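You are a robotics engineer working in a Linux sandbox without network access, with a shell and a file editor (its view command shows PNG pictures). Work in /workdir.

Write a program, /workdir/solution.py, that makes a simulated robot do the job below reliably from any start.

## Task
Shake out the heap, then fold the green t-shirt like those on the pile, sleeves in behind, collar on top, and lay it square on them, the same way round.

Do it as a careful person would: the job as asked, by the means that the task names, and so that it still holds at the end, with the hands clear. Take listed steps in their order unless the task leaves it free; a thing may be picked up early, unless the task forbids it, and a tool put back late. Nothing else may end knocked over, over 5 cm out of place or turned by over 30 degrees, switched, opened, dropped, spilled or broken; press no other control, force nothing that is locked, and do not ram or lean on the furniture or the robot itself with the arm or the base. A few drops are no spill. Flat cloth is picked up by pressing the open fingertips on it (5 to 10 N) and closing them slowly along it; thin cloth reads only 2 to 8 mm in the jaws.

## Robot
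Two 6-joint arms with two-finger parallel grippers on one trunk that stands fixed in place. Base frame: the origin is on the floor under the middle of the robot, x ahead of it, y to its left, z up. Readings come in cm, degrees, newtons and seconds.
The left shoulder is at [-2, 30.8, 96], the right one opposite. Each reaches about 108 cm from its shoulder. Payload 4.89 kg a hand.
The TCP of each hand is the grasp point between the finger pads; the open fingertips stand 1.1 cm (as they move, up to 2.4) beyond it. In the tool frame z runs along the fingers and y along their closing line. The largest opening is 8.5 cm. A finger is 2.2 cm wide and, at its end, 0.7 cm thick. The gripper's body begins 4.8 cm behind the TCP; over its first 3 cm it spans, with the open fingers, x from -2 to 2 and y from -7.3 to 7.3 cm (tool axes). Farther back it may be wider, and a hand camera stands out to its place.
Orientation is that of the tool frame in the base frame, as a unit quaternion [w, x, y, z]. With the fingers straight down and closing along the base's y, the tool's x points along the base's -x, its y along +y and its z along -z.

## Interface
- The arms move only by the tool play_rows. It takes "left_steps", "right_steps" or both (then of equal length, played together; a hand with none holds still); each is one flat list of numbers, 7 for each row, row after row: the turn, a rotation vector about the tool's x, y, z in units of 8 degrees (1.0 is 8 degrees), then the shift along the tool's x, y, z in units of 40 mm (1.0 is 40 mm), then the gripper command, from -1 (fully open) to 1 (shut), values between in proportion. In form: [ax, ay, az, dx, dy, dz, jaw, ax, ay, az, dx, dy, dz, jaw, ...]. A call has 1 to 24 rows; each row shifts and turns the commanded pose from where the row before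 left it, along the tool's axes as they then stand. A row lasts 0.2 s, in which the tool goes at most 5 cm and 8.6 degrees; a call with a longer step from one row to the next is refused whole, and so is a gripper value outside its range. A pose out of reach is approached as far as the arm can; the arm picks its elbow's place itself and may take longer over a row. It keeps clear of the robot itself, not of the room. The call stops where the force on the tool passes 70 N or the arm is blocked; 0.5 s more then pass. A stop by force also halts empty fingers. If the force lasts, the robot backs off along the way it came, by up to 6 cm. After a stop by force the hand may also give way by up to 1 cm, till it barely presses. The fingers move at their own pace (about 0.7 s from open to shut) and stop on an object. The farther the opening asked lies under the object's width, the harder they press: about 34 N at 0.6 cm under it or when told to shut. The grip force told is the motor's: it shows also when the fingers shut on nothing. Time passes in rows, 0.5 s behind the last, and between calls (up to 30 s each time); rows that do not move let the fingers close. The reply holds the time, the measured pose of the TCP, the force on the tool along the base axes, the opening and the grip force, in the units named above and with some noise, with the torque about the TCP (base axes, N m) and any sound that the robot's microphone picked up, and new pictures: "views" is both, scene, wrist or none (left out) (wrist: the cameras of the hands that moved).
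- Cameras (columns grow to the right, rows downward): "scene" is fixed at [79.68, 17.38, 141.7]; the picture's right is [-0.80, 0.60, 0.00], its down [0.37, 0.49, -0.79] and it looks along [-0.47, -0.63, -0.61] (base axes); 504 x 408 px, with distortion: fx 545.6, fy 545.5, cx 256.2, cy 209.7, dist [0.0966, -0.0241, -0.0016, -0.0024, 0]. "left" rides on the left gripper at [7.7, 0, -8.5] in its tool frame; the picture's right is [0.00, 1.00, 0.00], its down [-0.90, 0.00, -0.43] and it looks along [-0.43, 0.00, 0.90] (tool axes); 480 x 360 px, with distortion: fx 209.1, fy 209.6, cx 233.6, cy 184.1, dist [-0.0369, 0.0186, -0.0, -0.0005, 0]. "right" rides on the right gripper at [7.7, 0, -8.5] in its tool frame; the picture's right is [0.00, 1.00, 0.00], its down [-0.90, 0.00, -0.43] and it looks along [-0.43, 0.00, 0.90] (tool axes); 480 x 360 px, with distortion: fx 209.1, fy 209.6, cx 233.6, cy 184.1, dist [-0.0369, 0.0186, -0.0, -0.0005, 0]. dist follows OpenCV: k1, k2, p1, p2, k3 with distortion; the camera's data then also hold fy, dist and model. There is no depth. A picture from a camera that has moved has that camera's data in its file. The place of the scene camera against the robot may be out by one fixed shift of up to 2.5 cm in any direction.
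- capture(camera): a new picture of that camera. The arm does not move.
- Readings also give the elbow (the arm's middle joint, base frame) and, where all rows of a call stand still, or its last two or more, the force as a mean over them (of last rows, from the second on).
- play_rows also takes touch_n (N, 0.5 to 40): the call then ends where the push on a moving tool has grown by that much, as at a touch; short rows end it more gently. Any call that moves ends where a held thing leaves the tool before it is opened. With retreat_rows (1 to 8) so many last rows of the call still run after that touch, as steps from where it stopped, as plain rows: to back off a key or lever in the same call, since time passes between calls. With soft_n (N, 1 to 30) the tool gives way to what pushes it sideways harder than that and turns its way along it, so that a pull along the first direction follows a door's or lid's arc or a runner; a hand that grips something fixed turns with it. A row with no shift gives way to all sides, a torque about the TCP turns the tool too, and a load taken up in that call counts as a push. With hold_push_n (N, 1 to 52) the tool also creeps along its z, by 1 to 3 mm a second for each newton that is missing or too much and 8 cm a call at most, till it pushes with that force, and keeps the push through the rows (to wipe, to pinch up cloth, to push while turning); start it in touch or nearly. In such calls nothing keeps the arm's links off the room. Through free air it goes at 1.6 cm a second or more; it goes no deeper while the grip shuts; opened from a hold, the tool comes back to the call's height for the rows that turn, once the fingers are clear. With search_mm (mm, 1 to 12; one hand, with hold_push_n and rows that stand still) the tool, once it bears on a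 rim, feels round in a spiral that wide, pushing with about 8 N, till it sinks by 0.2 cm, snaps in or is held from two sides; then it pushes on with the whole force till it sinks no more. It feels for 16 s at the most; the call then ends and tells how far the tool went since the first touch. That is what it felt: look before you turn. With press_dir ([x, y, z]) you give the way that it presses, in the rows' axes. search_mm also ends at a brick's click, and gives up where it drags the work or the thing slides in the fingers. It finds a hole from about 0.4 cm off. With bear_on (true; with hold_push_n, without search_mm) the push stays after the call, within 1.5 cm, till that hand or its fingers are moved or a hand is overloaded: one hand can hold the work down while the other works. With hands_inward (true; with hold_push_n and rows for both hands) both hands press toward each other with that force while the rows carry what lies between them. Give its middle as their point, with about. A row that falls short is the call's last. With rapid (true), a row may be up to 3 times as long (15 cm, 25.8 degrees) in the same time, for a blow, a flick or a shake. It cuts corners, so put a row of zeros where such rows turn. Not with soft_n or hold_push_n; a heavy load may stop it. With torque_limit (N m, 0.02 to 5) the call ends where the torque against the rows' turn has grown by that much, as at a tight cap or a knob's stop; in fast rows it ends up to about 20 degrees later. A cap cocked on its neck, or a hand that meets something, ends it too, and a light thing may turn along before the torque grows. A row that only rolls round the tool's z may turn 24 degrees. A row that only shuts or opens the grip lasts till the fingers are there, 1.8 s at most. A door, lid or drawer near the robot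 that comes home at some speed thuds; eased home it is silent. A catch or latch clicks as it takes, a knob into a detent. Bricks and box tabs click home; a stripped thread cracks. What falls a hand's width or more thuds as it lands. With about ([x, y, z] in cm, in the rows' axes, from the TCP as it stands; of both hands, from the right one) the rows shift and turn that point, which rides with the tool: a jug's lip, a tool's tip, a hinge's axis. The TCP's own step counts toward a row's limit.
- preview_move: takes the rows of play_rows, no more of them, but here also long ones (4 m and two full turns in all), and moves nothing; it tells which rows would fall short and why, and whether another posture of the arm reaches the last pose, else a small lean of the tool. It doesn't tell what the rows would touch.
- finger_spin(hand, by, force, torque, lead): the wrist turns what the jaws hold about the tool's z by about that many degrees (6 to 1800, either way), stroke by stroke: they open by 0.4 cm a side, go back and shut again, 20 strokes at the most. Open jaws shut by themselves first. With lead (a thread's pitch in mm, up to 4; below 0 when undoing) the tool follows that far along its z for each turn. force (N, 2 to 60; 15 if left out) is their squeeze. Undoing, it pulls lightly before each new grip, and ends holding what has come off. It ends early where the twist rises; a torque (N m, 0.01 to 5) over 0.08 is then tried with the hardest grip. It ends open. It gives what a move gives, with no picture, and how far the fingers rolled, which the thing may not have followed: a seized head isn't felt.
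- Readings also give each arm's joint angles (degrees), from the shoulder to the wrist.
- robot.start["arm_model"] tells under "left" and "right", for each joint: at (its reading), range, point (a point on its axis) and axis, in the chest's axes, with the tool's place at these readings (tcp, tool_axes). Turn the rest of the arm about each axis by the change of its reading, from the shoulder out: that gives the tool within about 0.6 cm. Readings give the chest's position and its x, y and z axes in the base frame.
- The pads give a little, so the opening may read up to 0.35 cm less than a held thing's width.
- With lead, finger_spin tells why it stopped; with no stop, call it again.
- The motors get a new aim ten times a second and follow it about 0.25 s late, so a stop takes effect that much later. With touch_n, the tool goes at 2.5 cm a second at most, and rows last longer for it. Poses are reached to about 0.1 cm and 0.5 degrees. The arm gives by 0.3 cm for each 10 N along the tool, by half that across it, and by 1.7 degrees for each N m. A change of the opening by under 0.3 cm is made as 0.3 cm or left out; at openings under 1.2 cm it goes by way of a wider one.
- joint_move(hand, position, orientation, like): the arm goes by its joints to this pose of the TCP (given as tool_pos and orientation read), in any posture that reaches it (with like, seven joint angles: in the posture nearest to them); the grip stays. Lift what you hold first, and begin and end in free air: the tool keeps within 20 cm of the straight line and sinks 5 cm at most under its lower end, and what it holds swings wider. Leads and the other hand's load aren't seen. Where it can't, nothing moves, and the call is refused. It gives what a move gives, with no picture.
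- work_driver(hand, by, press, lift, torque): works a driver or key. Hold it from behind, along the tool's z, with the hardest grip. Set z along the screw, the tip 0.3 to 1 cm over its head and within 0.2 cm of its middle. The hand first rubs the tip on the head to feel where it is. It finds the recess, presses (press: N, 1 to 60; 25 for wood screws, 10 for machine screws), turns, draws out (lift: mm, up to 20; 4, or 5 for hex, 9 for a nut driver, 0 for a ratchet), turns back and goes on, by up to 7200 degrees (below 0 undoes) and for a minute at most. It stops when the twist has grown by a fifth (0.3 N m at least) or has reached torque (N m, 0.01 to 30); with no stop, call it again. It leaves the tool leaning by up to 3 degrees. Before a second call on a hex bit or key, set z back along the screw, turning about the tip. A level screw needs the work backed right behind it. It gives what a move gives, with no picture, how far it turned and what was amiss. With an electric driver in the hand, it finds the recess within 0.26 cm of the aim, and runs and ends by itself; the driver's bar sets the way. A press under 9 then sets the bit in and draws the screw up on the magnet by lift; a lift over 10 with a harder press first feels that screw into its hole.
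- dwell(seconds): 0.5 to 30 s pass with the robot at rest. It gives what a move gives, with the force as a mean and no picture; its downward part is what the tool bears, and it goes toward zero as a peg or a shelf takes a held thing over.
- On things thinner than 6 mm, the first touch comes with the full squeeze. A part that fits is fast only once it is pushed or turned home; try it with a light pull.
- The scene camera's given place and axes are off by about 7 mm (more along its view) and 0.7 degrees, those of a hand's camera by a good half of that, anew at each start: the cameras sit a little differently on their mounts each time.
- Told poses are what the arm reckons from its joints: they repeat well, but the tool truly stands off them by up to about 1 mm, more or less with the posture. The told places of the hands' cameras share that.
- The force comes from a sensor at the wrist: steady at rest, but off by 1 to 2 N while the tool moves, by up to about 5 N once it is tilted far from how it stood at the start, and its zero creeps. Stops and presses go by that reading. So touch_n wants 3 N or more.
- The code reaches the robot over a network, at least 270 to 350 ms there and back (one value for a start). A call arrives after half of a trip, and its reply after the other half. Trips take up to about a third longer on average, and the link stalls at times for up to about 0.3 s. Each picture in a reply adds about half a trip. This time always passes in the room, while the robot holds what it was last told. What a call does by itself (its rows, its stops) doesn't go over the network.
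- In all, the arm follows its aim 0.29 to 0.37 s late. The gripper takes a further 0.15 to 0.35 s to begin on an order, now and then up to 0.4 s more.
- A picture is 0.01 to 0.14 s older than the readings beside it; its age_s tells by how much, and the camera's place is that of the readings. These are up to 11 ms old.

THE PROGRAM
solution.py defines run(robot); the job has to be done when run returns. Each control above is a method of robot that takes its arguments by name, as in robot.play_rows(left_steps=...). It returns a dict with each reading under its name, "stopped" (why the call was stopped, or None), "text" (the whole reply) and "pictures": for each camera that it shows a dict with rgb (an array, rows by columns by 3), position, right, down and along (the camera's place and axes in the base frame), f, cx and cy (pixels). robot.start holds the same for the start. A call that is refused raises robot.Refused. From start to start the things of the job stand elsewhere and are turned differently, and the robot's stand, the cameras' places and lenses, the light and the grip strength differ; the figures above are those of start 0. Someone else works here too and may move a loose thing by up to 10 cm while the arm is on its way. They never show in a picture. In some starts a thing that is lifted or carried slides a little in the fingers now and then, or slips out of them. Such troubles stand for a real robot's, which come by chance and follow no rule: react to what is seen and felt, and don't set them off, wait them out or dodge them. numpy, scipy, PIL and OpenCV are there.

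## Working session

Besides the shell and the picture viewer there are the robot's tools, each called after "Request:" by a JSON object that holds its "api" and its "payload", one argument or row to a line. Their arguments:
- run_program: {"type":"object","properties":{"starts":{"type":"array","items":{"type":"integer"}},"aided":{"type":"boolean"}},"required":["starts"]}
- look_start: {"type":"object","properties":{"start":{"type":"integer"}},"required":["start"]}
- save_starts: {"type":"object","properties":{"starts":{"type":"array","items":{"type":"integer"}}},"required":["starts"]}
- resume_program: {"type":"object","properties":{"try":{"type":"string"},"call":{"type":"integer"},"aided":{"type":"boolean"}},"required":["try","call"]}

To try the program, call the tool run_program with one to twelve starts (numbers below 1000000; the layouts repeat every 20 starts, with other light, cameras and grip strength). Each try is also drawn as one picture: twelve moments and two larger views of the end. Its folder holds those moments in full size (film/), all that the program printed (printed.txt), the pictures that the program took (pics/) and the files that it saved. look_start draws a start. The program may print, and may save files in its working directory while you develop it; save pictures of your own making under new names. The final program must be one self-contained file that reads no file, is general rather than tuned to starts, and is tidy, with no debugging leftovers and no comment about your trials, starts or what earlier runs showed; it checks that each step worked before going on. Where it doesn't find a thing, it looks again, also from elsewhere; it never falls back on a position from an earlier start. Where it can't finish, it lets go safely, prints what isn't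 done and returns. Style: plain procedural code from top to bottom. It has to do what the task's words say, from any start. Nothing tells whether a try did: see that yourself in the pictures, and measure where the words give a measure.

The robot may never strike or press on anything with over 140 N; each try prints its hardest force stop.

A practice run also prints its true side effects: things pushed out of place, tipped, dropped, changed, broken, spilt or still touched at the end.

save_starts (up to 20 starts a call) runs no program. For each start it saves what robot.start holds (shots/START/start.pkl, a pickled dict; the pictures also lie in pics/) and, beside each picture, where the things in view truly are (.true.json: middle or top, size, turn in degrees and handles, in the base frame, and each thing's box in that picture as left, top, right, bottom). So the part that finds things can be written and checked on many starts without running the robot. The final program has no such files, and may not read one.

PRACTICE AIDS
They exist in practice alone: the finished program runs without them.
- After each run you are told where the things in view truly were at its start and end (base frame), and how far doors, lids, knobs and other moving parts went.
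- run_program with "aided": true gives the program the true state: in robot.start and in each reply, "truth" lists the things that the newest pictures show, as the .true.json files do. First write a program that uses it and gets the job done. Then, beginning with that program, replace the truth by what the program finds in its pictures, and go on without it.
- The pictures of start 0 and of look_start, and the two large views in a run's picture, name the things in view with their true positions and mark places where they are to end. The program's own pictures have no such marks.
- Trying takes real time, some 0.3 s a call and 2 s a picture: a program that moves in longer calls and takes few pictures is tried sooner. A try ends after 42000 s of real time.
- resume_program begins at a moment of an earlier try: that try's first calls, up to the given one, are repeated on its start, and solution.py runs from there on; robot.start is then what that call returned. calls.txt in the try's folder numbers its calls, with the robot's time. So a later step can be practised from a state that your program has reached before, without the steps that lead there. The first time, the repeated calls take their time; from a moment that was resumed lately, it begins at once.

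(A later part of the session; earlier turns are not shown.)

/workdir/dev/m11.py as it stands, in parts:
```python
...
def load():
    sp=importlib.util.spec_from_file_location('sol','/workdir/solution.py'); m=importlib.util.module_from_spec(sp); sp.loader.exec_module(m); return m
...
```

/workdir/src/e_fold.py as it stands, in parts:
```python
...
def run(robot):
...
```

```bash
cd /workdir && cat src/e_fold.py src/dbg.py; cat dev/build.sh dev/final.sh
```

```text
# ---------------------------------------------------------------- the shirt

def cramped():
    """Whether the right hand reaches too little of the table for the shirt and the pile to lie there together."""
    return room['right_edge'] > 4


def hem_line():
    """Where the hem is to lie while the shirt is spread across the table, collar to the left."""
    return np.clip(room['right_edge'] + 2, -31, 6)


def work_pose():
    """Where the pile is to stand for the last fold: collar to the right, where both hands reach all of it."""
    if cramped():
        return np.array([max(room['near_edge'] + 14, 48), max(room['right_edge'] + 32, 45), -90])
    y = max(hem_line() + 54, 41)
    x = ARM_BASE['right'][0] + np.sqrt(max(101 ** 2 - (y - 11 - ARM_BASE['right'][1]) ** 2, 0)) - 19
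    return np.array([max(room['near_edge'] + 17, np.clip(x, 48, 52)), y, -90])


def make_room():
    """Turn the pile and slide it to the left until the spread shirt fits beside it."""
    if not slide_pile((work_pose()[0], min(hem_line() + 90, 94), -90), (3, 2.5, 8)):
        raise Mishap('there is no room to spread the shirt')


def find_shirt():
    """A picture that shows the loose shirt on the table, its patch and the cells in view; None if there is none."""
    for xy in (room['shirt'], (58, hem_line() + 15), (58, hem_line() + 55)):
        picture = look('left', xy, 64)
        mask, seen = shirt_patch(picture)
        if mask is not None:
            room['shirt'] = MAP[mask].mean(axis=0)
            return picture, mask, seen
    return None


def lifting_side(picture, mask, neck, angle):
    """The side of a lying shirt, 1 for left of its collar, with the sleeve from which it falls open print up."""
    z = room['table'] + 0.7
    face_up = print_on(picture, z, mask)[0] > 12 or fit_collar(creases(picture, z), neck, angle, 1.5)[0] > 0.75
    return -1 if face_up else 1


def find_corner():
    """Where to take the shirt up: at the tip of the fitting sleeve if it lies spread, else at an outermost corner."""
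    found = find_shirt()
    if not found:
        raise Mishap('the shirt is not in sight')
    picture, mask, seen = found
    bias = 0.4 * toward(room['end'])
    if mask.sum() * CELL ** 2 > 1300:
        neck, angle, _, share = fit_shoulders(mask, seen)
        tip = neck + frame(angle) @ (SLEEVE_TIP[1], SLEEVE_TIP[0] * lifting_side(picture, mask, neck, angle))
        log('  spread', neck, angle, share, lifting_side(picture, mask, neck, angle), tip)    #DBG
        if share > 0.75 and (mask & near(tip, 8)).any():
            bias = 4 * unit(tip - room['shirt'])
    corner = outermost(mask, room['shirt'], bias)
    mask, _ = shirt_patch(look('left', corner, 40))
    if mask is None:
        raise Mishap('the shirt is no longer where it was')
    return outermost(mask & near(corner, 15), room['shirt'], bias)


def shake_out():
    """Lift the shirt by a corner, shake it, take its lowest corner as well and shake it spread out."""
    corner = find_corner()
    T = tshow('corner'); log('CORNER', corner, corner - np.array(T['own_corners'][2][:2]) if T else None)    #DBG
    pinch({'left': (corner, 0)})
    top = np.array([62, np.clip(room['right_edge'] + 28, 5, 40)])
    left_yaw, right_yaw = bearing('left', top), bearing('right', top)
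    viewpoints = [place('right', top - (0, 5) - 26 * toward(yaw), 37, yaw, 60) for yaw in right_yaw + (-25, 30, 0)]
    move(left=[place('left', corner, 21, 0), place('left', (60, hem_line() + 26), 56, 0),
               place('left', top, 97, left_yaw, 80)], right=[pose('right'), pose('right'), viewpoints[0]])
    show('high')    #DBG
    for lean, above, beyond in ((62, 2, 2.7), (85, 3, 4), (85, 4, 8)):
        shake(['left'], 14, 2)
        now['reading'] = now['robot'].dwell(seconds=1)
        pictures = []
        for viewpoint in viewpoints:
            move(right=[viewpoint])
            pictures.append(snap('right'))
        tip = lowest_tip(pictures, pose('left')[0])
        T = tshow('hang'); log('TIP', tip, tip - np.array(T['own_corners'][0]) if T and tip is not None else None)    #DBG
        if tip is None:
            continue
        grasp = tool(right_yaw, lean)
        approach = [eased('right', tip + above * UP + depth * grasp[:, 2], grasp) for depth in (-12, beyond)]
        move(step=3, right=approach)
        set_jaws({'right': SHUT})
        tighten(['right'])
        show('air grasp')    #DBG
        if holding('right'):
            break
        move(opening=OPEN, right=[approach[0], viewpoints[0]])
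    room['end'] = 45 if holding('right') else 225    # which end of a heap to favour next time
    check_hold(HANDS)

    half = np.linalg.norm(pose('left')[0] - pose('right')[0]) / 2
    start = (pose('left')[0] + pose('right')[0]) / 2
    end = np.array([52, max(hem_line() + 22, room['right_edge'] + 17), room['table'] + 58])
    ways = {hand: [] for hand in HANDS}
    for share in (1 / 3, 2 / 3, 1):
        arm = np.array([0, *toward(90 * (1 - share))]) * (half - (1 if share == 1 else 3))
        for hand, yaw, lean in (('left', left_yaw * (1 - share), 80 - 40 * share),
                                ('right', right_yaw * (1 - share) + 90 * share, 70 - 30 * share)):
            position = start + (end - start) * share + SIDE[hand] * arm
            ways[hand].append(eased(hand, position, tool(yaw, lean, bearing(hand, position))))
    move(**ways)
    show('spread')    #DBG
    shake(HANDS, 10, 1)


def lay_diagonal():
    """Lay the spread shirt down away from the robot; the right hand keeps the hem.
    Gives the neck's place and the way the collar points."""
    x = max(room['near_edge'] + 4, 37)
    track = [(0, 49), (16.5, 32), (33, 17), (44.7, 10)]
    move(step=3.5, **{hand: [place(hand, (x + out, pose(hand)[0][1]), height, yaw) for out, height in track]
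                      for hand, yaw in (('left', 0), ('right', 90))})
    check_hold(HANDS)
    release(['left'], 3)
    room['shirt'] = np.array([x + 17, hem_line() + 34])
    picture = look('left', room['shirt'], 58)
    mask, seen = shirt_patch(picture)
    if mask is None:
        raise Mishap('the shirt is not in sight')
    neck, angle, side, share = fit_shoulders(mask, seen)
    T = tshow('diag'); log('DIAG', neck, angle, side, share, neck - np.array(T['neck'][:2]) if T else None)    #DBG
    if share > 0.75 and side == lifting_side(picture, mask, neck, angle):
        release(['right'], 3)
        raise Mishap('the shirt has fallen open the wrong way round')
    if share < 0.75 or side < 0 or abs(wrap(angle - 137)) > 30:
        raise Mishap('the shirt has not fallen open')
    return neck, angle


def ends_of(middle, angle, half, leans=(0, 0)):
    """The spots of both hands on a line that runs at an angle from the right hand to the left, wrists apart."""
    return {hand: (middle + SIDE[hand] * half * toward(angle), max(angle, 15) + 90 + 90 * SIDE[hand],
                   lean, -90 * SIDE[hand]) for hand, lean in zip(HANDS, leans)}


def line_between(left, right):
    return (left[:2] + right[:2]) / 2, wrap(angle_of(left - right), 90), np.linalg.norm((left - right)[:2]) / 2


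def held_line():
    return line_between(pose('left')[0], pose('right')[0])


def carry(stations, half, step, leans=(0, 0), tilt=0):
    """Carry the line between the hands through stations of (middle, angle, height), its left end up by the tilt."""
    ways = {hand: [] for hand in HANDS}
    half, rise = half * toward(tilt)
    for middle, angle, height in stations:
        for hand, (xy, *stance) in ends_of(np.asarray(middle, float), angle, half, leans).items():
            ways[hand].append(place(hand, xy, height + SIDE[hand] * rise, *stance))
    move(step=step, turn=7, **ways)
    check_hold(HANDS)


def lay_flat(neck, angle):
    """Take the end of the free shoulder as well as the hem, and lay the shirt open toward the robot."""
    shoulder, yaw, half = neck + frame(angle) @ (-7.2, 21.5), wrap(angle - 180), 28.75
    pinch({'left': (shoulder, yaw)})
    x, y = max(room['near_edge'] + 3, min(37, room['walls'][0] - 63)), hem_line() + 1 + half
    hem = pose('right')[0][:2]
    move(left=[place('left', shoulder, 22, yaw), place('left', (shoulder + (70, y + half)) / 2, 48, (yaw - 90) / 2),
               place('left', (70, y + half - 2), 64, -90)],
         right=[place('right', hem, 28, 90), place('right', (hem + (70, y - half)) / 2, 50, 90),
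                place('right', (70, y - half), 64, 90)])
    carry([((70, y), 90, 64)], half, 1)
    show('side hold')    #DBG
    shake(HANDS, 4, 2)
    out = min(60, room['walls'][0] - 4 - x)
    while out > 45 and not all(in_reach(hand, (x + out, y + sign * half), 60, -90 * sign)
                               for hand, sign in SIDE.items()):
        out -= 1
    track = [(out, 63), (out, 59), (out - 10, 52), (out / 2, out / 2 + 1), (8, 8.5), (0, 3.2)]
    carry([((x + dx, y), 90, height) for dx, height in track], half, 3.5)
    release(HANDS, 3)
    log('out', out)    #DBG
    room['shirt'] = np.array([x + 24, y + 7])


def see_front(height):
    """The patch of the shirt that lies face up on the table, its neck and the way its collar points."""
    for shift in (0, 8):
        picture = look('left', room['shirt'] + (0, shift), height - shift)
        mask, _ = shirt_patch(picture)
        front = mask is not None and front_of(picture, room['table'] + 1, mask)
        T = tshow('front'); log('FRONT', front, now.get('share'), front[0] - np.array(T['neck'][:2]) if T and front else None)    #DBG
        if front:
            return mask, *front
    raise Mishap('the shirt does not show its print and collar')


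def fold_pose():
    """Where the cross fold is to lie: its middle and the angle from the right hand to the left."""
    if cramped():
        return np.array([72, room['right_edge'] + 24]), 114
    return np.array([max(room['near_edge'] + 22.5, 55), max(hem_line() + 32, 19)]), 175


def fold_across():
    """Pinch both sides of the open shirt half way up and lift them, so that the lower half hangs behind.
    Turn it collar to the right and lay it down folded."""
    mask, neck, angle = see_front(66)
    down = -SHIRT_LENGTH / 2 - 0.9
    far, close = span(mask, neck, angle, 1, down)
    log('FLAT', far, close, [span(mask, neck, angle, 0, v) for v in (-16, 0, 16)])    #DBG
    if not (-27 < far < -18 and 18 < close < 27):
        raise Mishap('the shirt does not lie open')
    ends = [neck + frame(angle) @ (down, across) for across in (far + 2.5, close - 2.5)]
    move(left=[place('left', ends[0], 30, -90)])
    pinch(ends_of(*line_between(*ends)))
    start, first, half = held_line()
    fold, last = fold_pose()
    ahead = toward(last + 90)
    lifted = start + (2, -3)
    carry([(start + (1, -1), first + 4, 9), (start + (2, -2), first + 14, 24), (lifted, first + 30, 41)],
          half, 3, (10, 25))
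    half += np.clip(20.5 - half, 0.2, 0.8)
    carry([(lifted + (fold + 38 * ahead - lifted) * share, first + 30 + (last - first - 30) * share, 41)
           for share in np.arange(1, 7) / 6], half, 3.5, (15, 15))
    now['reading'] = now['robot'].dwell(seconds=1)
    show('cross hang'); snap('scene'); tshow('cross hang')    #DBG
    track = [(38, 36), (28.5, 27), (19, 18), (9.5, 9), (3, 4.5), (0, 3.2)]
    carry([(fold + out * ahead, last, height) for out, height in track], half, 2.5, (25, 0))
    release(HANDS)
    room['shirt'] = fold + 18 * ahead
    park('right')


def find_fold_line():
    """On the half-folded shirt: the neck, the way the collar points and the length from the neck to the fold."""
    mask, neck, angle = see_front(56)
    length = -span(mask, neck, angle, 0, -12)[0]
    room['clear'] = MAP[mask][:, 1].max() + 0.5
    log('HALF', [span(mask, neck, angle, 0, v) for v in (-18, -12, 0, 12, 18)], span(mask, neck, angle, 1, -30), 'clear', room['clear'])    #DBG
    if abs(length + 0.3 - room['size'][0]) > 2.6 or abs(wrap(angle - fold_pose()[1] - 95)) > 15:
        raise Mishap('the cross fold has not come out right')
    return neck, angle, length


def bring_pile():
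    """Slide the pile up to the half-folded shirt. Where someone has shifted it, it belongs that much farther on."""
    before = room['pile']['middle']
    find_pile()
    if np.linalg.norm(room['pile']['middle'] - before) > 2.5:
        room['home'][:2] += room['pile']['middle'] - before
        log('PILE SHIFTED', room['pile']['middle'] - before)    #DBG
    if not slide_pile((work_pose()[0], room['clear'] + room['size'][0] / 2 + 3.5, -90), (2.8, 2.2, 8)):
        raise Mishap('the pile could not be brought within reach')


def pinch_fold_line(neck, angle, length):
    """Pinch the half-folded shirt through all layers at both ends of the line on which its near side is to fold.
    Gives how far the middle between the hands lies from the shirt's middle, toward the collar."""
    half_width = room['size'][1] / 2
    fold = neck + frame(angle) @ (2.2 - length, 0.95 - half_width)
    hem = min(-3.5, SHIRT_LENGTH - 2 * length - 2.4) - (2.5 if cramped() else 0)
    move(left=[place('left', fold, 30, -90)])
    for attempt in range(3):    # each pinch gathers some cloth, so the next lies farther out as well as farther down
        shoulder = neck + frame(angle) @ (hem - 2.2 * attempt, 0.5 - half_width - 1.5 * attempt)
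        spots = ends_of(*line_between(fold, shoulder))
        pinch({hand: spot for hand, spot in spots.items() if not holding(hand)}, 7)
        if gap('right') > max(0.46, 0.6 - 0.006 * squeeze('right')):    # thick enough to hold the hem as well
            return length / 2 + 0.3 + (held_line()[0] - neck) @ toward(angle)
        release(['right'], 7)
    raise Mishap('the shoulder and the hem could not be pinched together')


def lay_in_z(end, last, base, turn, ahead):
    """Lift the shirt by the line between the hands, going so far ahead, so that one side hangs behind. Lay it down
    in a Z, so that the other side ends up behind too. The line is to end with its middle at a place, at the last
    angle and on a base that high; the Z turns that far from it."""
    start, first, half = held_line()
    away, leans = ahead * toward(first - 90), (15, 15)

    def station(out, height, tilt=0):
        return end - frame(last) @ (height * np.sin(np.radians(tilt)), out), last + tilt, base + height

    carry([(start + 0.25 * away, first, 13), (start + 0.7 * away, first, 36)], half, 3.5, leans)
    half += 0.4
    raised, (over, heading, top) = start + away, station(2 * turn - 51, 56, TILT)
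    shares = np.linspace(0, 1, 2 + int(abs(heading - first) / 25))
    carry([(raised + (over - raised) * share, first + (heading - first) * share, top) for share in shares],
          half, 3.5, leans, TILT)
    now['reading'] = now['robot'].dwell(seconds=1)
    show('over'); snap('scene'); tshow('over')    #DBG
    carry([station(2 * turn + 1.9 - height, height, TILT) for height in (46, 36, turn + 3)], half, 2.5, leans, TILT)
    carry([station(turn + 1.9, turn)], half, 2.5, leans)
    carry([station(turn - 6.1, turn - 1), station(6, 8), station(0, 4.3)], half, 2.5, leans)
    show('laid')    #DBG


def set_aside():
    """Lay the held shirt down out of the pile's way. Only the right hand keeps its hold."""
    hold = np.array([work_pose()[0] + 22, room['right_edge'] + 10])
    lay_in_z(hold + held_line()[2] * toward(55), 55, 0, 23, 20)
    room['shirt'], room['clear'] = pose('left')[0][:2], work_pose()[1] - 21
    release(['left'], drift=7)


def take_up():
    """Pinch the shirt that was set aside with the left hand again, at the end of its folded edge."""
    hold = pose('right')[0][:2]
    _, angle, half = line_between(room['shirt'], hold)
    mask, _ = shirt_patch(look('left', room['shirt'], 42))
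    if mask is None:
        raise Mishap('the shirt is no longer where it was')
    edge = span(mask, hold, angle, 1, 2 * half - 3)[1]
    end = span(mask, hold, angle, 0, edge - 5)[1]
    tshow('aside'); snap('scene'); log('ASIDE', edge, end, 2 * half)    #DBG
    if abs(end - 2.2 - 2 * half) > 4 or abs(edge - 3) > 4:
        raise Mishap('the shirt does not lie as it was set aside')
    spot = hold + frame(angle) @ (end - 2.2, edge - 1.7)
    move(left=[place('left', spot, 30, -90)])
    pinch({'left': (spot, angle + 180)}, 5.5)


def fold_sides(along):
    """Lay the shirt on the pile with both its sides behind. The hands' middle is that far along from its own."""
    pile, half_width = room['pile'], room['size'][1] / 2
    inset = half_width - 3.1
    room['loaded'] = True
    lay_in_z(pile['middle'] + frame(pile['angle']) @ (along, -inset), pile['angle'] + 180,
             room['pile_top'] - room['table'], half_width + inset + 1.4, 8 if cramped() else 20)
    release(HANDS, drift=7)
    room['clear'] = room['right_edge']
    park('right')


def inspect():
    """Make sure that the shirt lies smooth and square on the pile, its collar in the middle on top."""
    pile, z = room['pile'], room['pile_top'] + 2
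    picture = look('left', pile['middle'], 56)
    found = patches((green_map(picture, z - 1) > 0.5) & within(pile, 15))
    front = found and front_of(picture, z, found[0])
    tshow('stacked'); log('STACK', front, now.get('share'), pile_truth())    #DBG
    look('left', pile['middle'] + (0, 30), 28); move(left=[place('left', pile['middle'] + (0, 30), 35, 0)])    #DBG
    if not front:
        raise Mishap('the collar does not show on top of the folded shirt')
    neck = (front[0] - pile['middle']) @ frame(pile['angle']) - (room['size'][0] / 2, 0)
    beyond = np.abs((MAP[found[0]] - pile['middle']) @ frame(pile['angle'])).max(axis=0) - room['size'] / 2
    rough = ((np.abs(creases(picture, z)) > 0.07) & (depth_in(found[0]) > 2.5)).sum() * CELL ** 2
    local = (MAP[found[0]] - pile['middle']) @ frame(pile['angle']); log('   neck', neck, 'turn', wrap(front[1] - pile['angle']), 'out', local.min(axis=0) + room['size'] / 2, local.max(axis=0) - room['size'] / 2, 'rough', rough)    #DBG
    if np.abs(neck).max() > 2.5 or abs(wrap(front[1] - pile['angle'])) > 7 or beyond.max() > 3 or rough > 15:
        raise Mishap('the folded shirt does not lie smooth and square on the pile')


# ---------------------------------------------------------------- starting afresh

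def put_down(hand):
    """Lay the shirt that hangs from a hand on the bare table, so that the part held comes to lie outermost."""
    start = np.array([max(room['near_edge'] + 18, 48), hem_line() + 12])
    end = np.array([min(room['near_edge'] + 52, 74), min(hem_line() + 45, room['pile']['middle'][1] - 32, 25)])
    if cramped():
        start, end = np.add([(90, 20), (93, 32)] if hand == 'left' else [(66, 12), (76, 12)], (0, room['right_edge']))
    here = pose(hand)[0]
    stations = [(here, max(here[2] - room['table'], 45)), ((here[:2] + start) / 2, 72), (start, 72),
                (start, np.linalg.norm(end - start) + 4), (end, 4)]
    move(**{hand: [place(hand, xy, height, bearing(hand, xy)) for xy, height in stations]})
    room['shirt'] = (start + end) / 2


def lift_off(hand):
    if now[hand] == SHUT or pose(hand)[0][2] < room['table'] + 12:
        release([hand], max(now[hand], 3))


def outcome(step, *arguments):
    """Run a step. Gives what went wrong in it, or None."""
    try:
        step(*arguments)
    except (Mishap, now['robot'].Refused) as mishap:
        show('MISHAP ' + step.__name__ + ': ' + str(mishap)); snap('scene'); tshow()    #DBG
        return str(mishap)
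    return None


def let_go():
    """Put down what the hands still hold, by the right hand if it can be, and take them out of the way."""
    keeper = next((hand for hand in HANDS[::-1] if holding(hand)), None)
    for hand in sorted(HANDS, key=lambda hand: hand == keeper):
        for step in [put_down] * (hand == keeper) + [lift_off, park]:
            trouble = outcome(step, hand) and outcome(step, hand)
            if trouble:
                print(f'The {hand} hand did not get clear: {trouble}.')


def free_pile():
    """Take the shirt off the pile if it has come to lie on it or against it, and see where both then are."""
    for _ in range(3):
        found = find_shirt()
        if found and not (found[1] & within(room['pile'], 4.5)).any():
            room['clear'], room['loaded'] = MAP[found[1]][:, 1].max() + 0.5, False
            if room['clear'] > room['pile']['middle'][1] - 12:    # it lies beside the pile's way
                room['clear'] = room['right_edge']
            find_pile()
            return
        if found:
            pinch({'left': (outermost(found[1], room['pile']['middle'], np.zeros(2)), 0)})
        elif room['loaded']:
            shoulder = room['pile']['middle'] + frame(room['pile']['angle']) @ (room['size'] * (0.4, -0.4))
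            pinch({'left': (shoulder, 0)}, height=feel(shoulder, room['pile_top'] + 12) - room['table'])
        else:
            raise Mishap('the shirt is not in sight')
        let_go()
    raise Mishap('the shirt could not be taken off the pile')


# ---------------------------------------------------------------- the job

def fold_shirt():
    make_room()
    shake_out()
    lay_flat(*lay_diagonal())
    fold_across()
    fold_line = find_fold_line()
    if cramped():
        along = pinch_fold_line(*fold_line)
        set_aside()
        bring_pile()
        take_up()
    else:
        bring_pile()
        along = pinch_fold_line(*fold_line)
    fold_sides(along)
    inspect()


def return_pile():
    room['clear'] = min(room['clear'], room['home'][1] - 45)
    if not slide_pile(room['home'], (1.9, 1.9, 7)):
        raise Mishap('the pile is not back in its place')
    park('left')


def trouble_in(*steps):
    """Run the steps; if one of them fails, let go safely and tell why."""
    for step in steps:
        trouble = outcome(step)
        if trouble:
            let_go()
            return trouble
    return None


def run(robot):
    now.update(robot=robot, reading=robot.start, left=OPEN, right=OPEN)
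    room.update(table=75.0, walls=np.array([95.0, 100.0]), right_edge=-25.0, loaded=False, end=45)
    trouble = trouble_in(survey) and trouble_in(survey)
    if trouble:
        print(f'Nothing is done: {trouble}.')
        return
    trouble = trouble_in(let_go, fold_shirt)
    for _ in range(10):
        if not trouble or now['reading']['t'] > PATIENCE:
            break
        trouble = trouble_in(free_pile, fold_shirt)
    if trouble:
        print(f'The shirt is not folded neatly on the pile: {trouble}.')
    trouble = trouble_in(return_pile) and trouble_in(find_pile, return_pile)
    if trouble:
        print(f'The pile is not back where it stood: {trouble}.')
    show('END')    #DBG

# debugging
np.set_printoptions(precision=2, suppress=True)
def log(*a):
    with open('log.txt','a') as f: print(*[round(float(x),2) if isinstance(x,(float,np.floating)) else ({k:(round(float(v),2) if isinstance(v,(float,np.floating)) else v) for k,v in x.items()} if isinstance(x,dict) else x) for x in a],file=f)
def show(tag=''):
    r=now['reading']
    log(tag,'t',r['t'],*[f"| {h[0]} {r[h+'_tool_pos']} F{r[h+'_wrist_force']} gap {r[h+'_finger_gap']} g {r[h+'_grasp_force']} j {r[h+'_joint angles'][-1]}" for h in HANDS])
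_snap=snap
def snap(hand):
    r=now['robot'].capture(camera=hand); now['truth']=r.get('truth') or []
    return r['pictures'][hand]
def truth():
    for t in now.get('truth',[]):
        if 'neck' in t: return t
def tshow(tag=''):
    t=truth()
    if t: log('   T',tag,'own',t['own_corners'],'neck',t['neck'],'open',t['lies_open'],'top',t['top_z'],'corners',t.get('corners'))
    return t
def pile_truth():
    P=[t for t in now.get('truth',[]) if t['name'].startswith('folded')]
    if P:
        t=max(P,key=lambda t:t['centre'][2]); return t['centre'],t['yaw']+90
#!/bin/sh
cd /workdir && cat src/a_head.py src/b_vision.py src/c_motion.py src/d_pile.py src/e_fold.py src/dbg.py $1 > solution.py
#!/bin/sh
cd /workdir && cat src/a_head.py src/b_vision.py src/c_motion.py src/d_pile.py src/e_fold.py | grep -v '#DBG' > ${1:-solution.py}
```

```bash
cd /workdir && cat dev/zoom.py; cat dev/mont.py; ls runs/036_start1700 runs/036_start1700/film runs/036_start1700/pics | head -90
```

```text
import sys,glob,os; sys.path.insert(0,'/workdir/dev')
from geo import *
exec(open('/workdir/src/a_head.py').read()+open('/workdir/src/b_vision.py').read())
# usage: zoom.py cols half z files... : rectified view around the green patch nearest the picture's middle, 5 cm ticks
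cols,half=int(sys.argv[1]),float(sys.argv[2]); ims=[]
for a in sys.argv[3:]:
    f,z=(a.split(':')+['75.5'])[:2]; z=float(z); p=loadpic(f)
    o=np.array(p['position']); c=(o+np.array(p['along'])*(z-o[2])/p['along'][2])[:2]
    P=patches(green_map(p,z)>.5)
    if P: c=min((MAP[m].mean(0) for m in P),key=lambda q:np.linalg.norm(q-c))
    s=230/half; im=ortho(p,z,x0=c[0]-half,x1=c[0]+half,y0=c[1]-half,y1=c[1]+half,s=s)[...,::-1].copy()[:456,:456]
    for i in np.arange(-40,41,5):
        for j in np.arange(-40,41,5): cv2.circle(im,(int((half+i)*s),int((half+j)*s)),1,(0,0,255),-1)
    cv2.putText(im,f.split('/')[1][:3]+' s'+f.split('start')[1].split('/')[0]+' '+os.path.basename(f)[:3],(3,14),0,.5,(0,255,255),1); ims.append(im)
while len(ims)%cols: ims.append(ims[0]*0)
cv2.imwrite('/workdir/view/a.jpg',np.vstack([np.hstack(ims[i:i+cols]) for i in range(0,len(ims),cols)]),[1,90])
import sys,cv2,numpy as np,glob,os
# usage: mont.py out cols scale files...
out,cols,sc=sys.argv[1],int(sys.argv[2]),float(sys.argv[3]); fs=sys.argv[4:]
ims=[]
for f in fs:
    im=cv2.imread(f); im=cv2.resize(im,None,fx=sc,fy=sc,interpolation=cv2.INTER_AREA if sc<1 else cv2.INTER_CUBIC)
    lab=f.split('/')[1][:3]+f.split('/')[1].split('start')[-1].join([':',' ']) if f.startswith('runs') else ''
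    cv2.putText(im,lab+os.path.basename(f)[:-4],(3,13),0,.45,(0,255,255),1); ims.append(im)
H=max(i.shape[0] for i in ims);W=max(i.shape[1] for i in ims)
rows=-(-len(ims)//cols); M=np.zeros((rows*H,cols*W,3),np.uint8)
for k,i in enumerate(ims): M[k//cols*H:k//cols*H+i.shape[0],k%cols*W:k%cols*W+i.shape[1]]=i
cv2.imwrite(out,M)
runs/036_start1700:
calls.txt
film
film.png
pics
printed.txt
solution.py

runs/036_start1700/film:
00_0s.png
01_28s.png
02_53s.png
03_76s.png
04_96s.png
05_117s.png
06_149s.png
07_179s.png
08_218s.png
09_260s.png
10_330s.png
11_391s.png

runs/036_start1700/pics:
000_left.json
000_left.png
000_right.json
000_right.png
000_scene.json
000_scene.png
002_left.json
002_left.png
003_right.json
003_right.png
006_left.json
006_left.png
007_right.json
007_right.png
017_left.json
017_left.png
029_left.json
029_left.png
038_left.json
038_left.png
047_left.json
047_left.png
050_left.json
050_left.png
052_left.json
052_left.png
063_right.json
063_right.png
065_right.json
065_right.png
068_right.json
068_right.png
079_left.json
079_left.png
094_left.json
094_left.png
114_left.json
114_left.png
116_left.json
116_left.png
123_left.json
123_left.png
140_left.json
140_left.png
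147_left.json
147_left.png
154_left.json
154_left.png
161_left.json
161_left.png
```

```bash
cd /workdir && cat dev/stk2.py; cat dev/geo.py; cat > dev/half2.py <<'E'
import sys,glob,os,json,subprocess
# the picture of the half-folded shirt (56 cm up), first pass
fs=[]
H0=float(os.environ.get('H',56))
for d in sys.argv[1:]:
    js=[f for f in sorted(glob.glob(d+'/pics/*_left.json')) if 'true' not in f]; H=[json.load(open(f))['position'][2]-74 for f in js]
    ks=[k for k in range(3,len(js)) if abs(H[k]-H0)<.6]
    fs.append(js[ks[0]][:-4]+'png:75')
print(fs)
subprocess.run(['python3','dev/zoom.py','4',os.environ.get('HALF','42')]+fs)
E
python3 dev/half2.py runs/036_*
```

```text
import sys,glob,os,json
top=[]
for d in sys.argv[1:]:
    fs=[f for f in sorted(glob.glob(d+'/pics/*_left.json')) if 'true' not in f]
    top.append(fs[-1][:-4]+'png:80.5')
os.system('python3 dev/zoom.py 4 24 '+' '.join(top))
import numpy as np, cv2, pickle, json
def K_of(p): return np.array([[p['f'],0,p['cx']],[0,p.get('fy',p['f']),p['cy']],[0,0,1.]])
def Rc(p): return np.array([p['right'],p['down'],p['along']],float)
def project(p,P):
    P=np.asarray(P,float).reshape(-1,3)
    c=(P-np.array(p['position']))@Rc(p).T
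    z=np.maximum(c[:,2],1e-3)
    x=c[:,0]/z;y=c[:,1]/z
    k1,k2,p1,p2,k3=p['dist']; r2=np.minimum(x*x+y*y,4)
    g=1+k1*r2+k2*r2*r2+k3*r2**3
    xd=x*g+2*p1*x*y+p2*(r2+2*x*x); yd=y*g+p1*(r2+2*y*y)+2*p2*x*y
    uv=np.stack([xd*p['f']+p['cx'],yd*p.get('fy',p['f'])+p['cy']],1)
    uv[(c[:,2]<=1)|(x*x+y*y>3.9)]=-1000
    return uv
def rays(p,uv):
    n=cv2.undistortPoints(np.asarray(uv,float).reshape(-1,1,2),K_of(p),np.array(p['dist'],float)).reshape(-1,2)
    return np.c_[n,np.ones(len(n))]@Rc(p)
def on_plane(p,uv,z):
    d=rays(p,uv); o=np.array(p['position']); return o+d*((z-o[2])/d[:,2])[:,None]
def ortho(p,z,x0=10,x1=120,y0=-70,y1=130,s=4):
    xs=np.arange(x1,x0,-1/s); ys=np.arange(y1,y0,-1/s)
    X,Y=np.meshgrid(xs,ys,indexing='ij')
    uv=project(p,np.stack([X.ravel(),Y.ravel(),np.full(X.size,z)],1)).astype(np.float32).reshape(*X.shape,2)
    return cv2.remap(p['rgb'],uv[...,0],uv[...,1],cv2.INTER_LINEAR)
def loadpic(path):
    p=json.load(open(path.replace('.png','.json'))); p['rgb']=cv2.imread(path)[...,::-1].copy(); return p
['runs/036_start1700/pics/114_left.png:75', 'runs/036_start1724/pics/112_left.png:75', 'runs/036_start1747/pics/106_left.png:75', 'runs/036_start1772/pics/114_left.png:75', 'runs/036_start1794/pics/113_left.png:75', 'runs/036_start1815/pics/116_left.png:75', 'runs/036_start1837/pics/105_left.png:75', 'runs/036_start1859/pics/113_left.png:75', 'runs/036_start1863/pics/117_left.png:75', 'runs/036_start1897/pics/106_left.png:75', 'runs/036_start1913/pics/116_left.png:75', 'runs/036_start1925/pics/109_left.png:75']
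```

View /workdir/view/a.jpg

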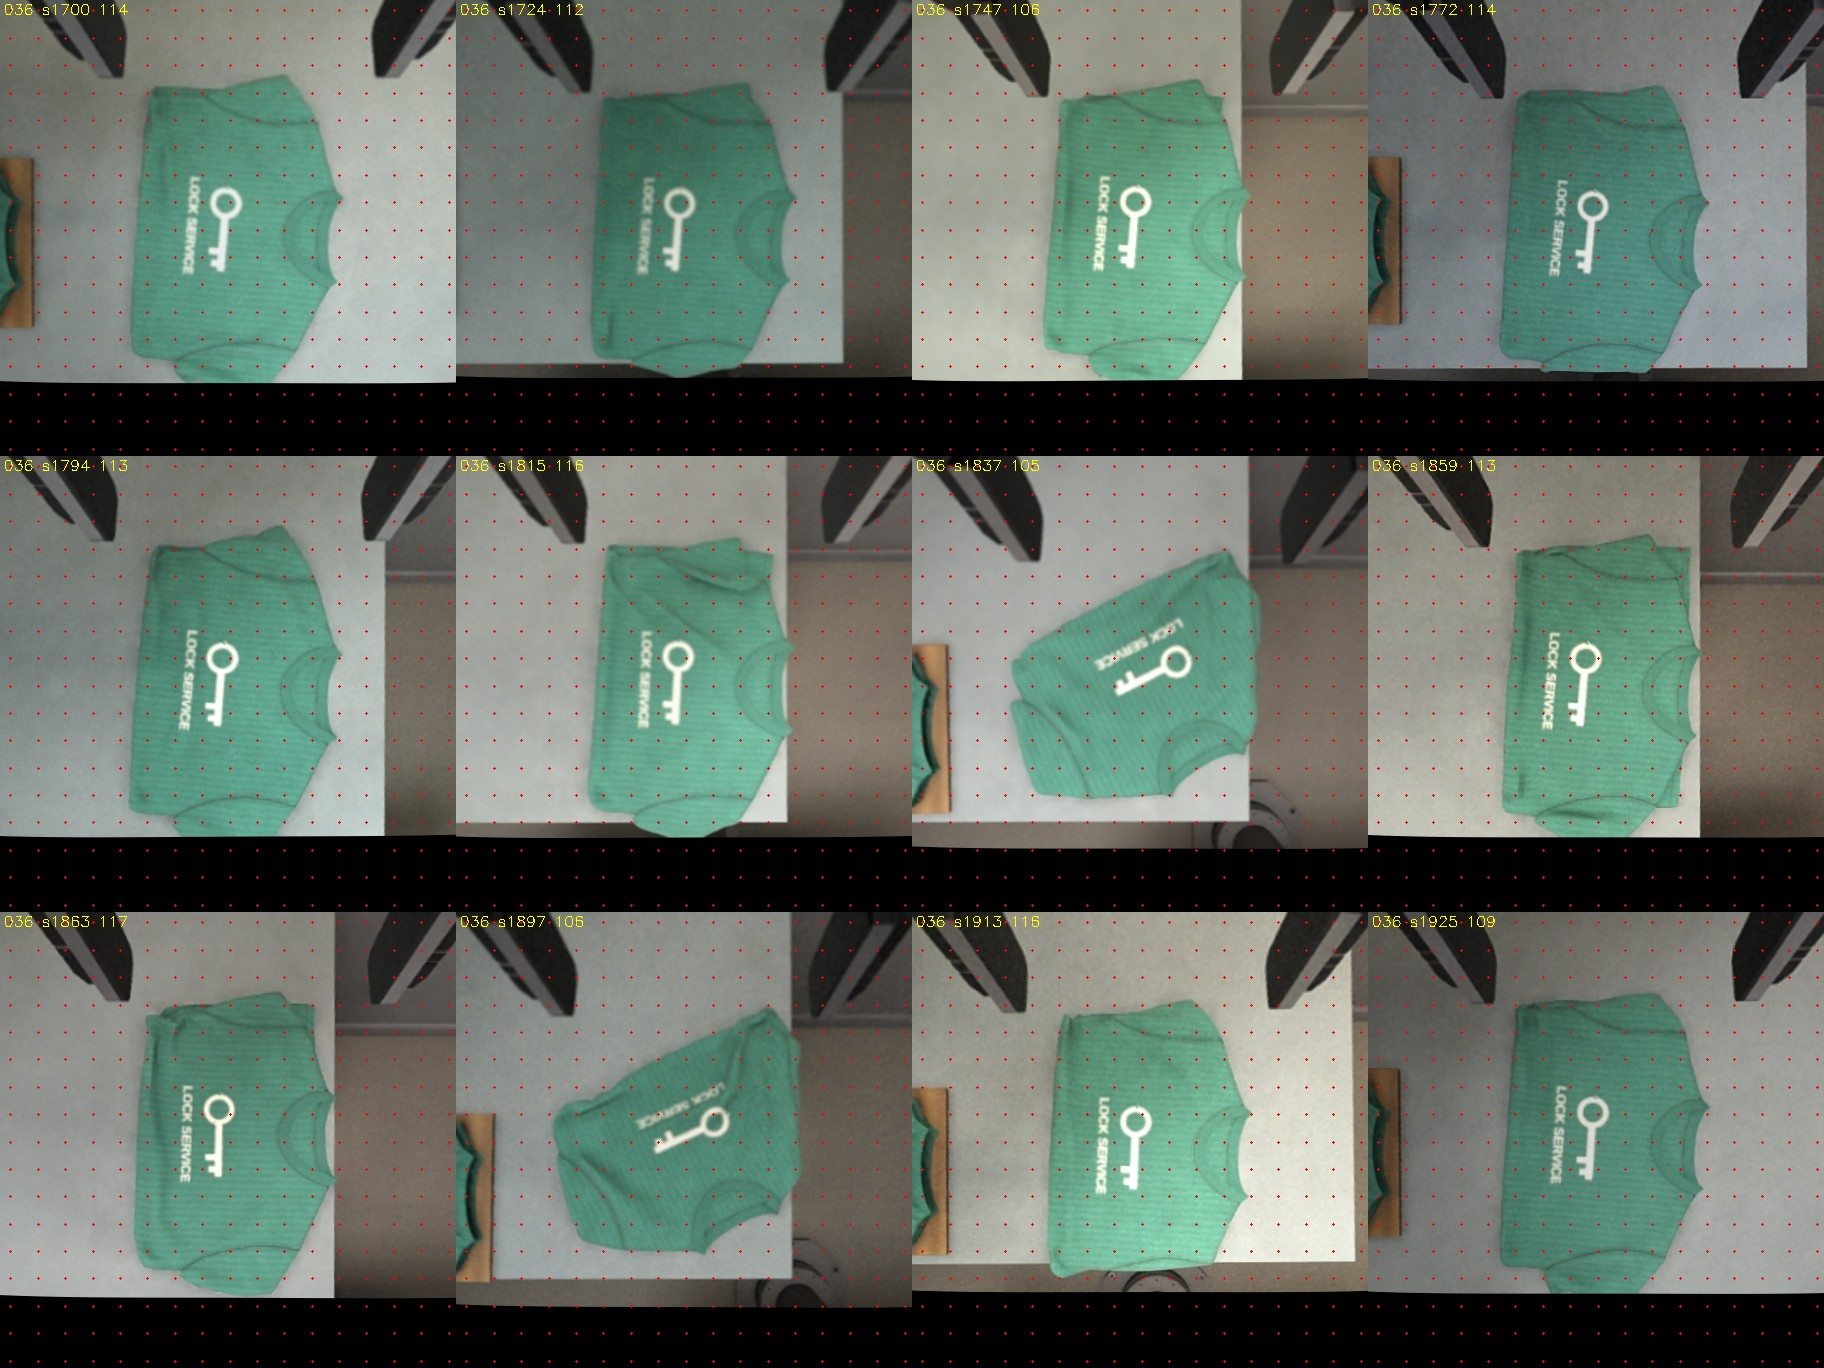

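```bash
cd /workdir && python3 - <<'E'
import cv2,numpy as np,glob,json
print(cv2.imread('runs/036_start1700/film.png').shape, cv2.imread('runs/036_start1700/film/11_391s.png').shape)
E
ls dev; ls runs | awk -F_ '{print $1}' | uniq -c | tail -60 | tr '\n' ' '; ls -d runs/* | grep -v '^runs/0' | head -100 | tr '\n' ' '
```

```text
(1000, 1280, 3) (400, 640, 3)
arm.py
build.sh
c1.py
c2.py
c3.py
c4.py
c5.py
c6.py
c7.py
c8.py
cyc.py
e1.py
e10.py
e10a.py
e11.py
e12.py
e13.py
e14.py
e15.py
e16.py
e17.py
e2.py
e3.py
e4.py
e5.py
e6.py
e7.py
e8a.py
e9.py
final.sh
geo.py
h1.py
h2.py
h3.py
h4.py
half.py
half2.py
kin.py
lib.py
lib2.py
lib3.py
m10.py
m11.py
m12.py
m5.py
m6.py
m9.py
mock.py
mock.sh
mont.py
mx.py
ov.py
p1.py
p2.py
pusherr.npy
st2.py
stage.py
stages.py
stk.py
stk2.py
v1.py
v10.py
v11.py
v12.py
v13.py
v14.py
v15.py
v16.py
v17.py
v2.py
v3.py
v4.py
v5.py
v6.py
v7.py
v8.py
v9.py
x1.py
x2.py
x3.py
x_base.py
xv.py
zoom.py
      1 003       3 004      12 005      10 006      11 007      12 008       7 009       8 010      12 011      12 012      12 013      12 014      12 015      12 016       1 017       1 018       1 019      12 020      12 021       1 022      12 023       1 024      12 025       1 026      12 027       1 028       1 029       1 030       1 031       1 032      12 033       6 034       1 035      12 036 
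```

View /workdir/runs/036_start1700/film.png

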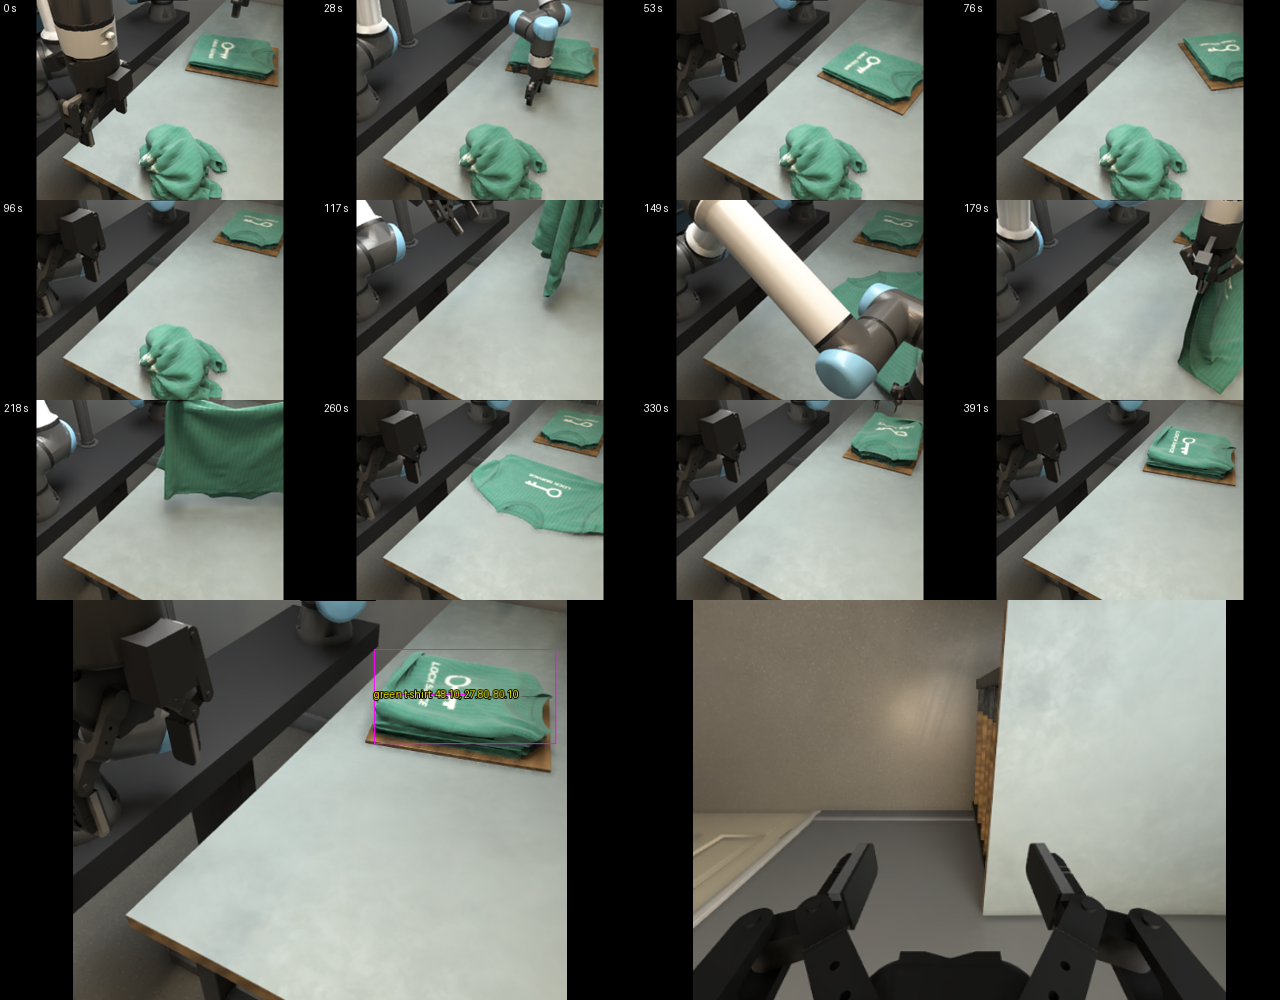

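```bash
cd /workdir && cat > dev/sc.py <<'E'
import sys,glob,cv2,numpy as np
ims=[]
for d in sys.argv[1:]:
    f=sorted(glob.glob(d+'/film/*.png'))[-1]; im=cv2.imread(f); b,g,r=np.log(im.astype(float)+8).transpose(2,0,1)
    m=((g-.6*r-.4*b)>.2)&(b<g+.1); ys,xs=np.nonzero(m)
    cx,cy=(int(np.median(xs)),int(np.median(ys))) if len(xs) else (320,200)
    im=cv2.copyMakeBorder(im,200,200,200,200,0); c=im[cy+200-70:cy+200+70,cx+200-100:cx+200+100]
    c=cv2.resize(c,None,fx=2.4,fy=2.4,interpolation=cv2.INTER_CUBIC); cv2.putText(c,d[5:],(3,14),0,.5,(0,255,255),1); ims.append(c)
while len(ims)%4: ims.append(ims[0]*0)
cv2.imwrite('view/b.jpg',np.vstack([np.hstack(ims[i:i+4]) for i in range(0,len(ims),4)]),[1,92])
E
python3 dev/sc.py runs/036_*
```

```text
(no output)
```

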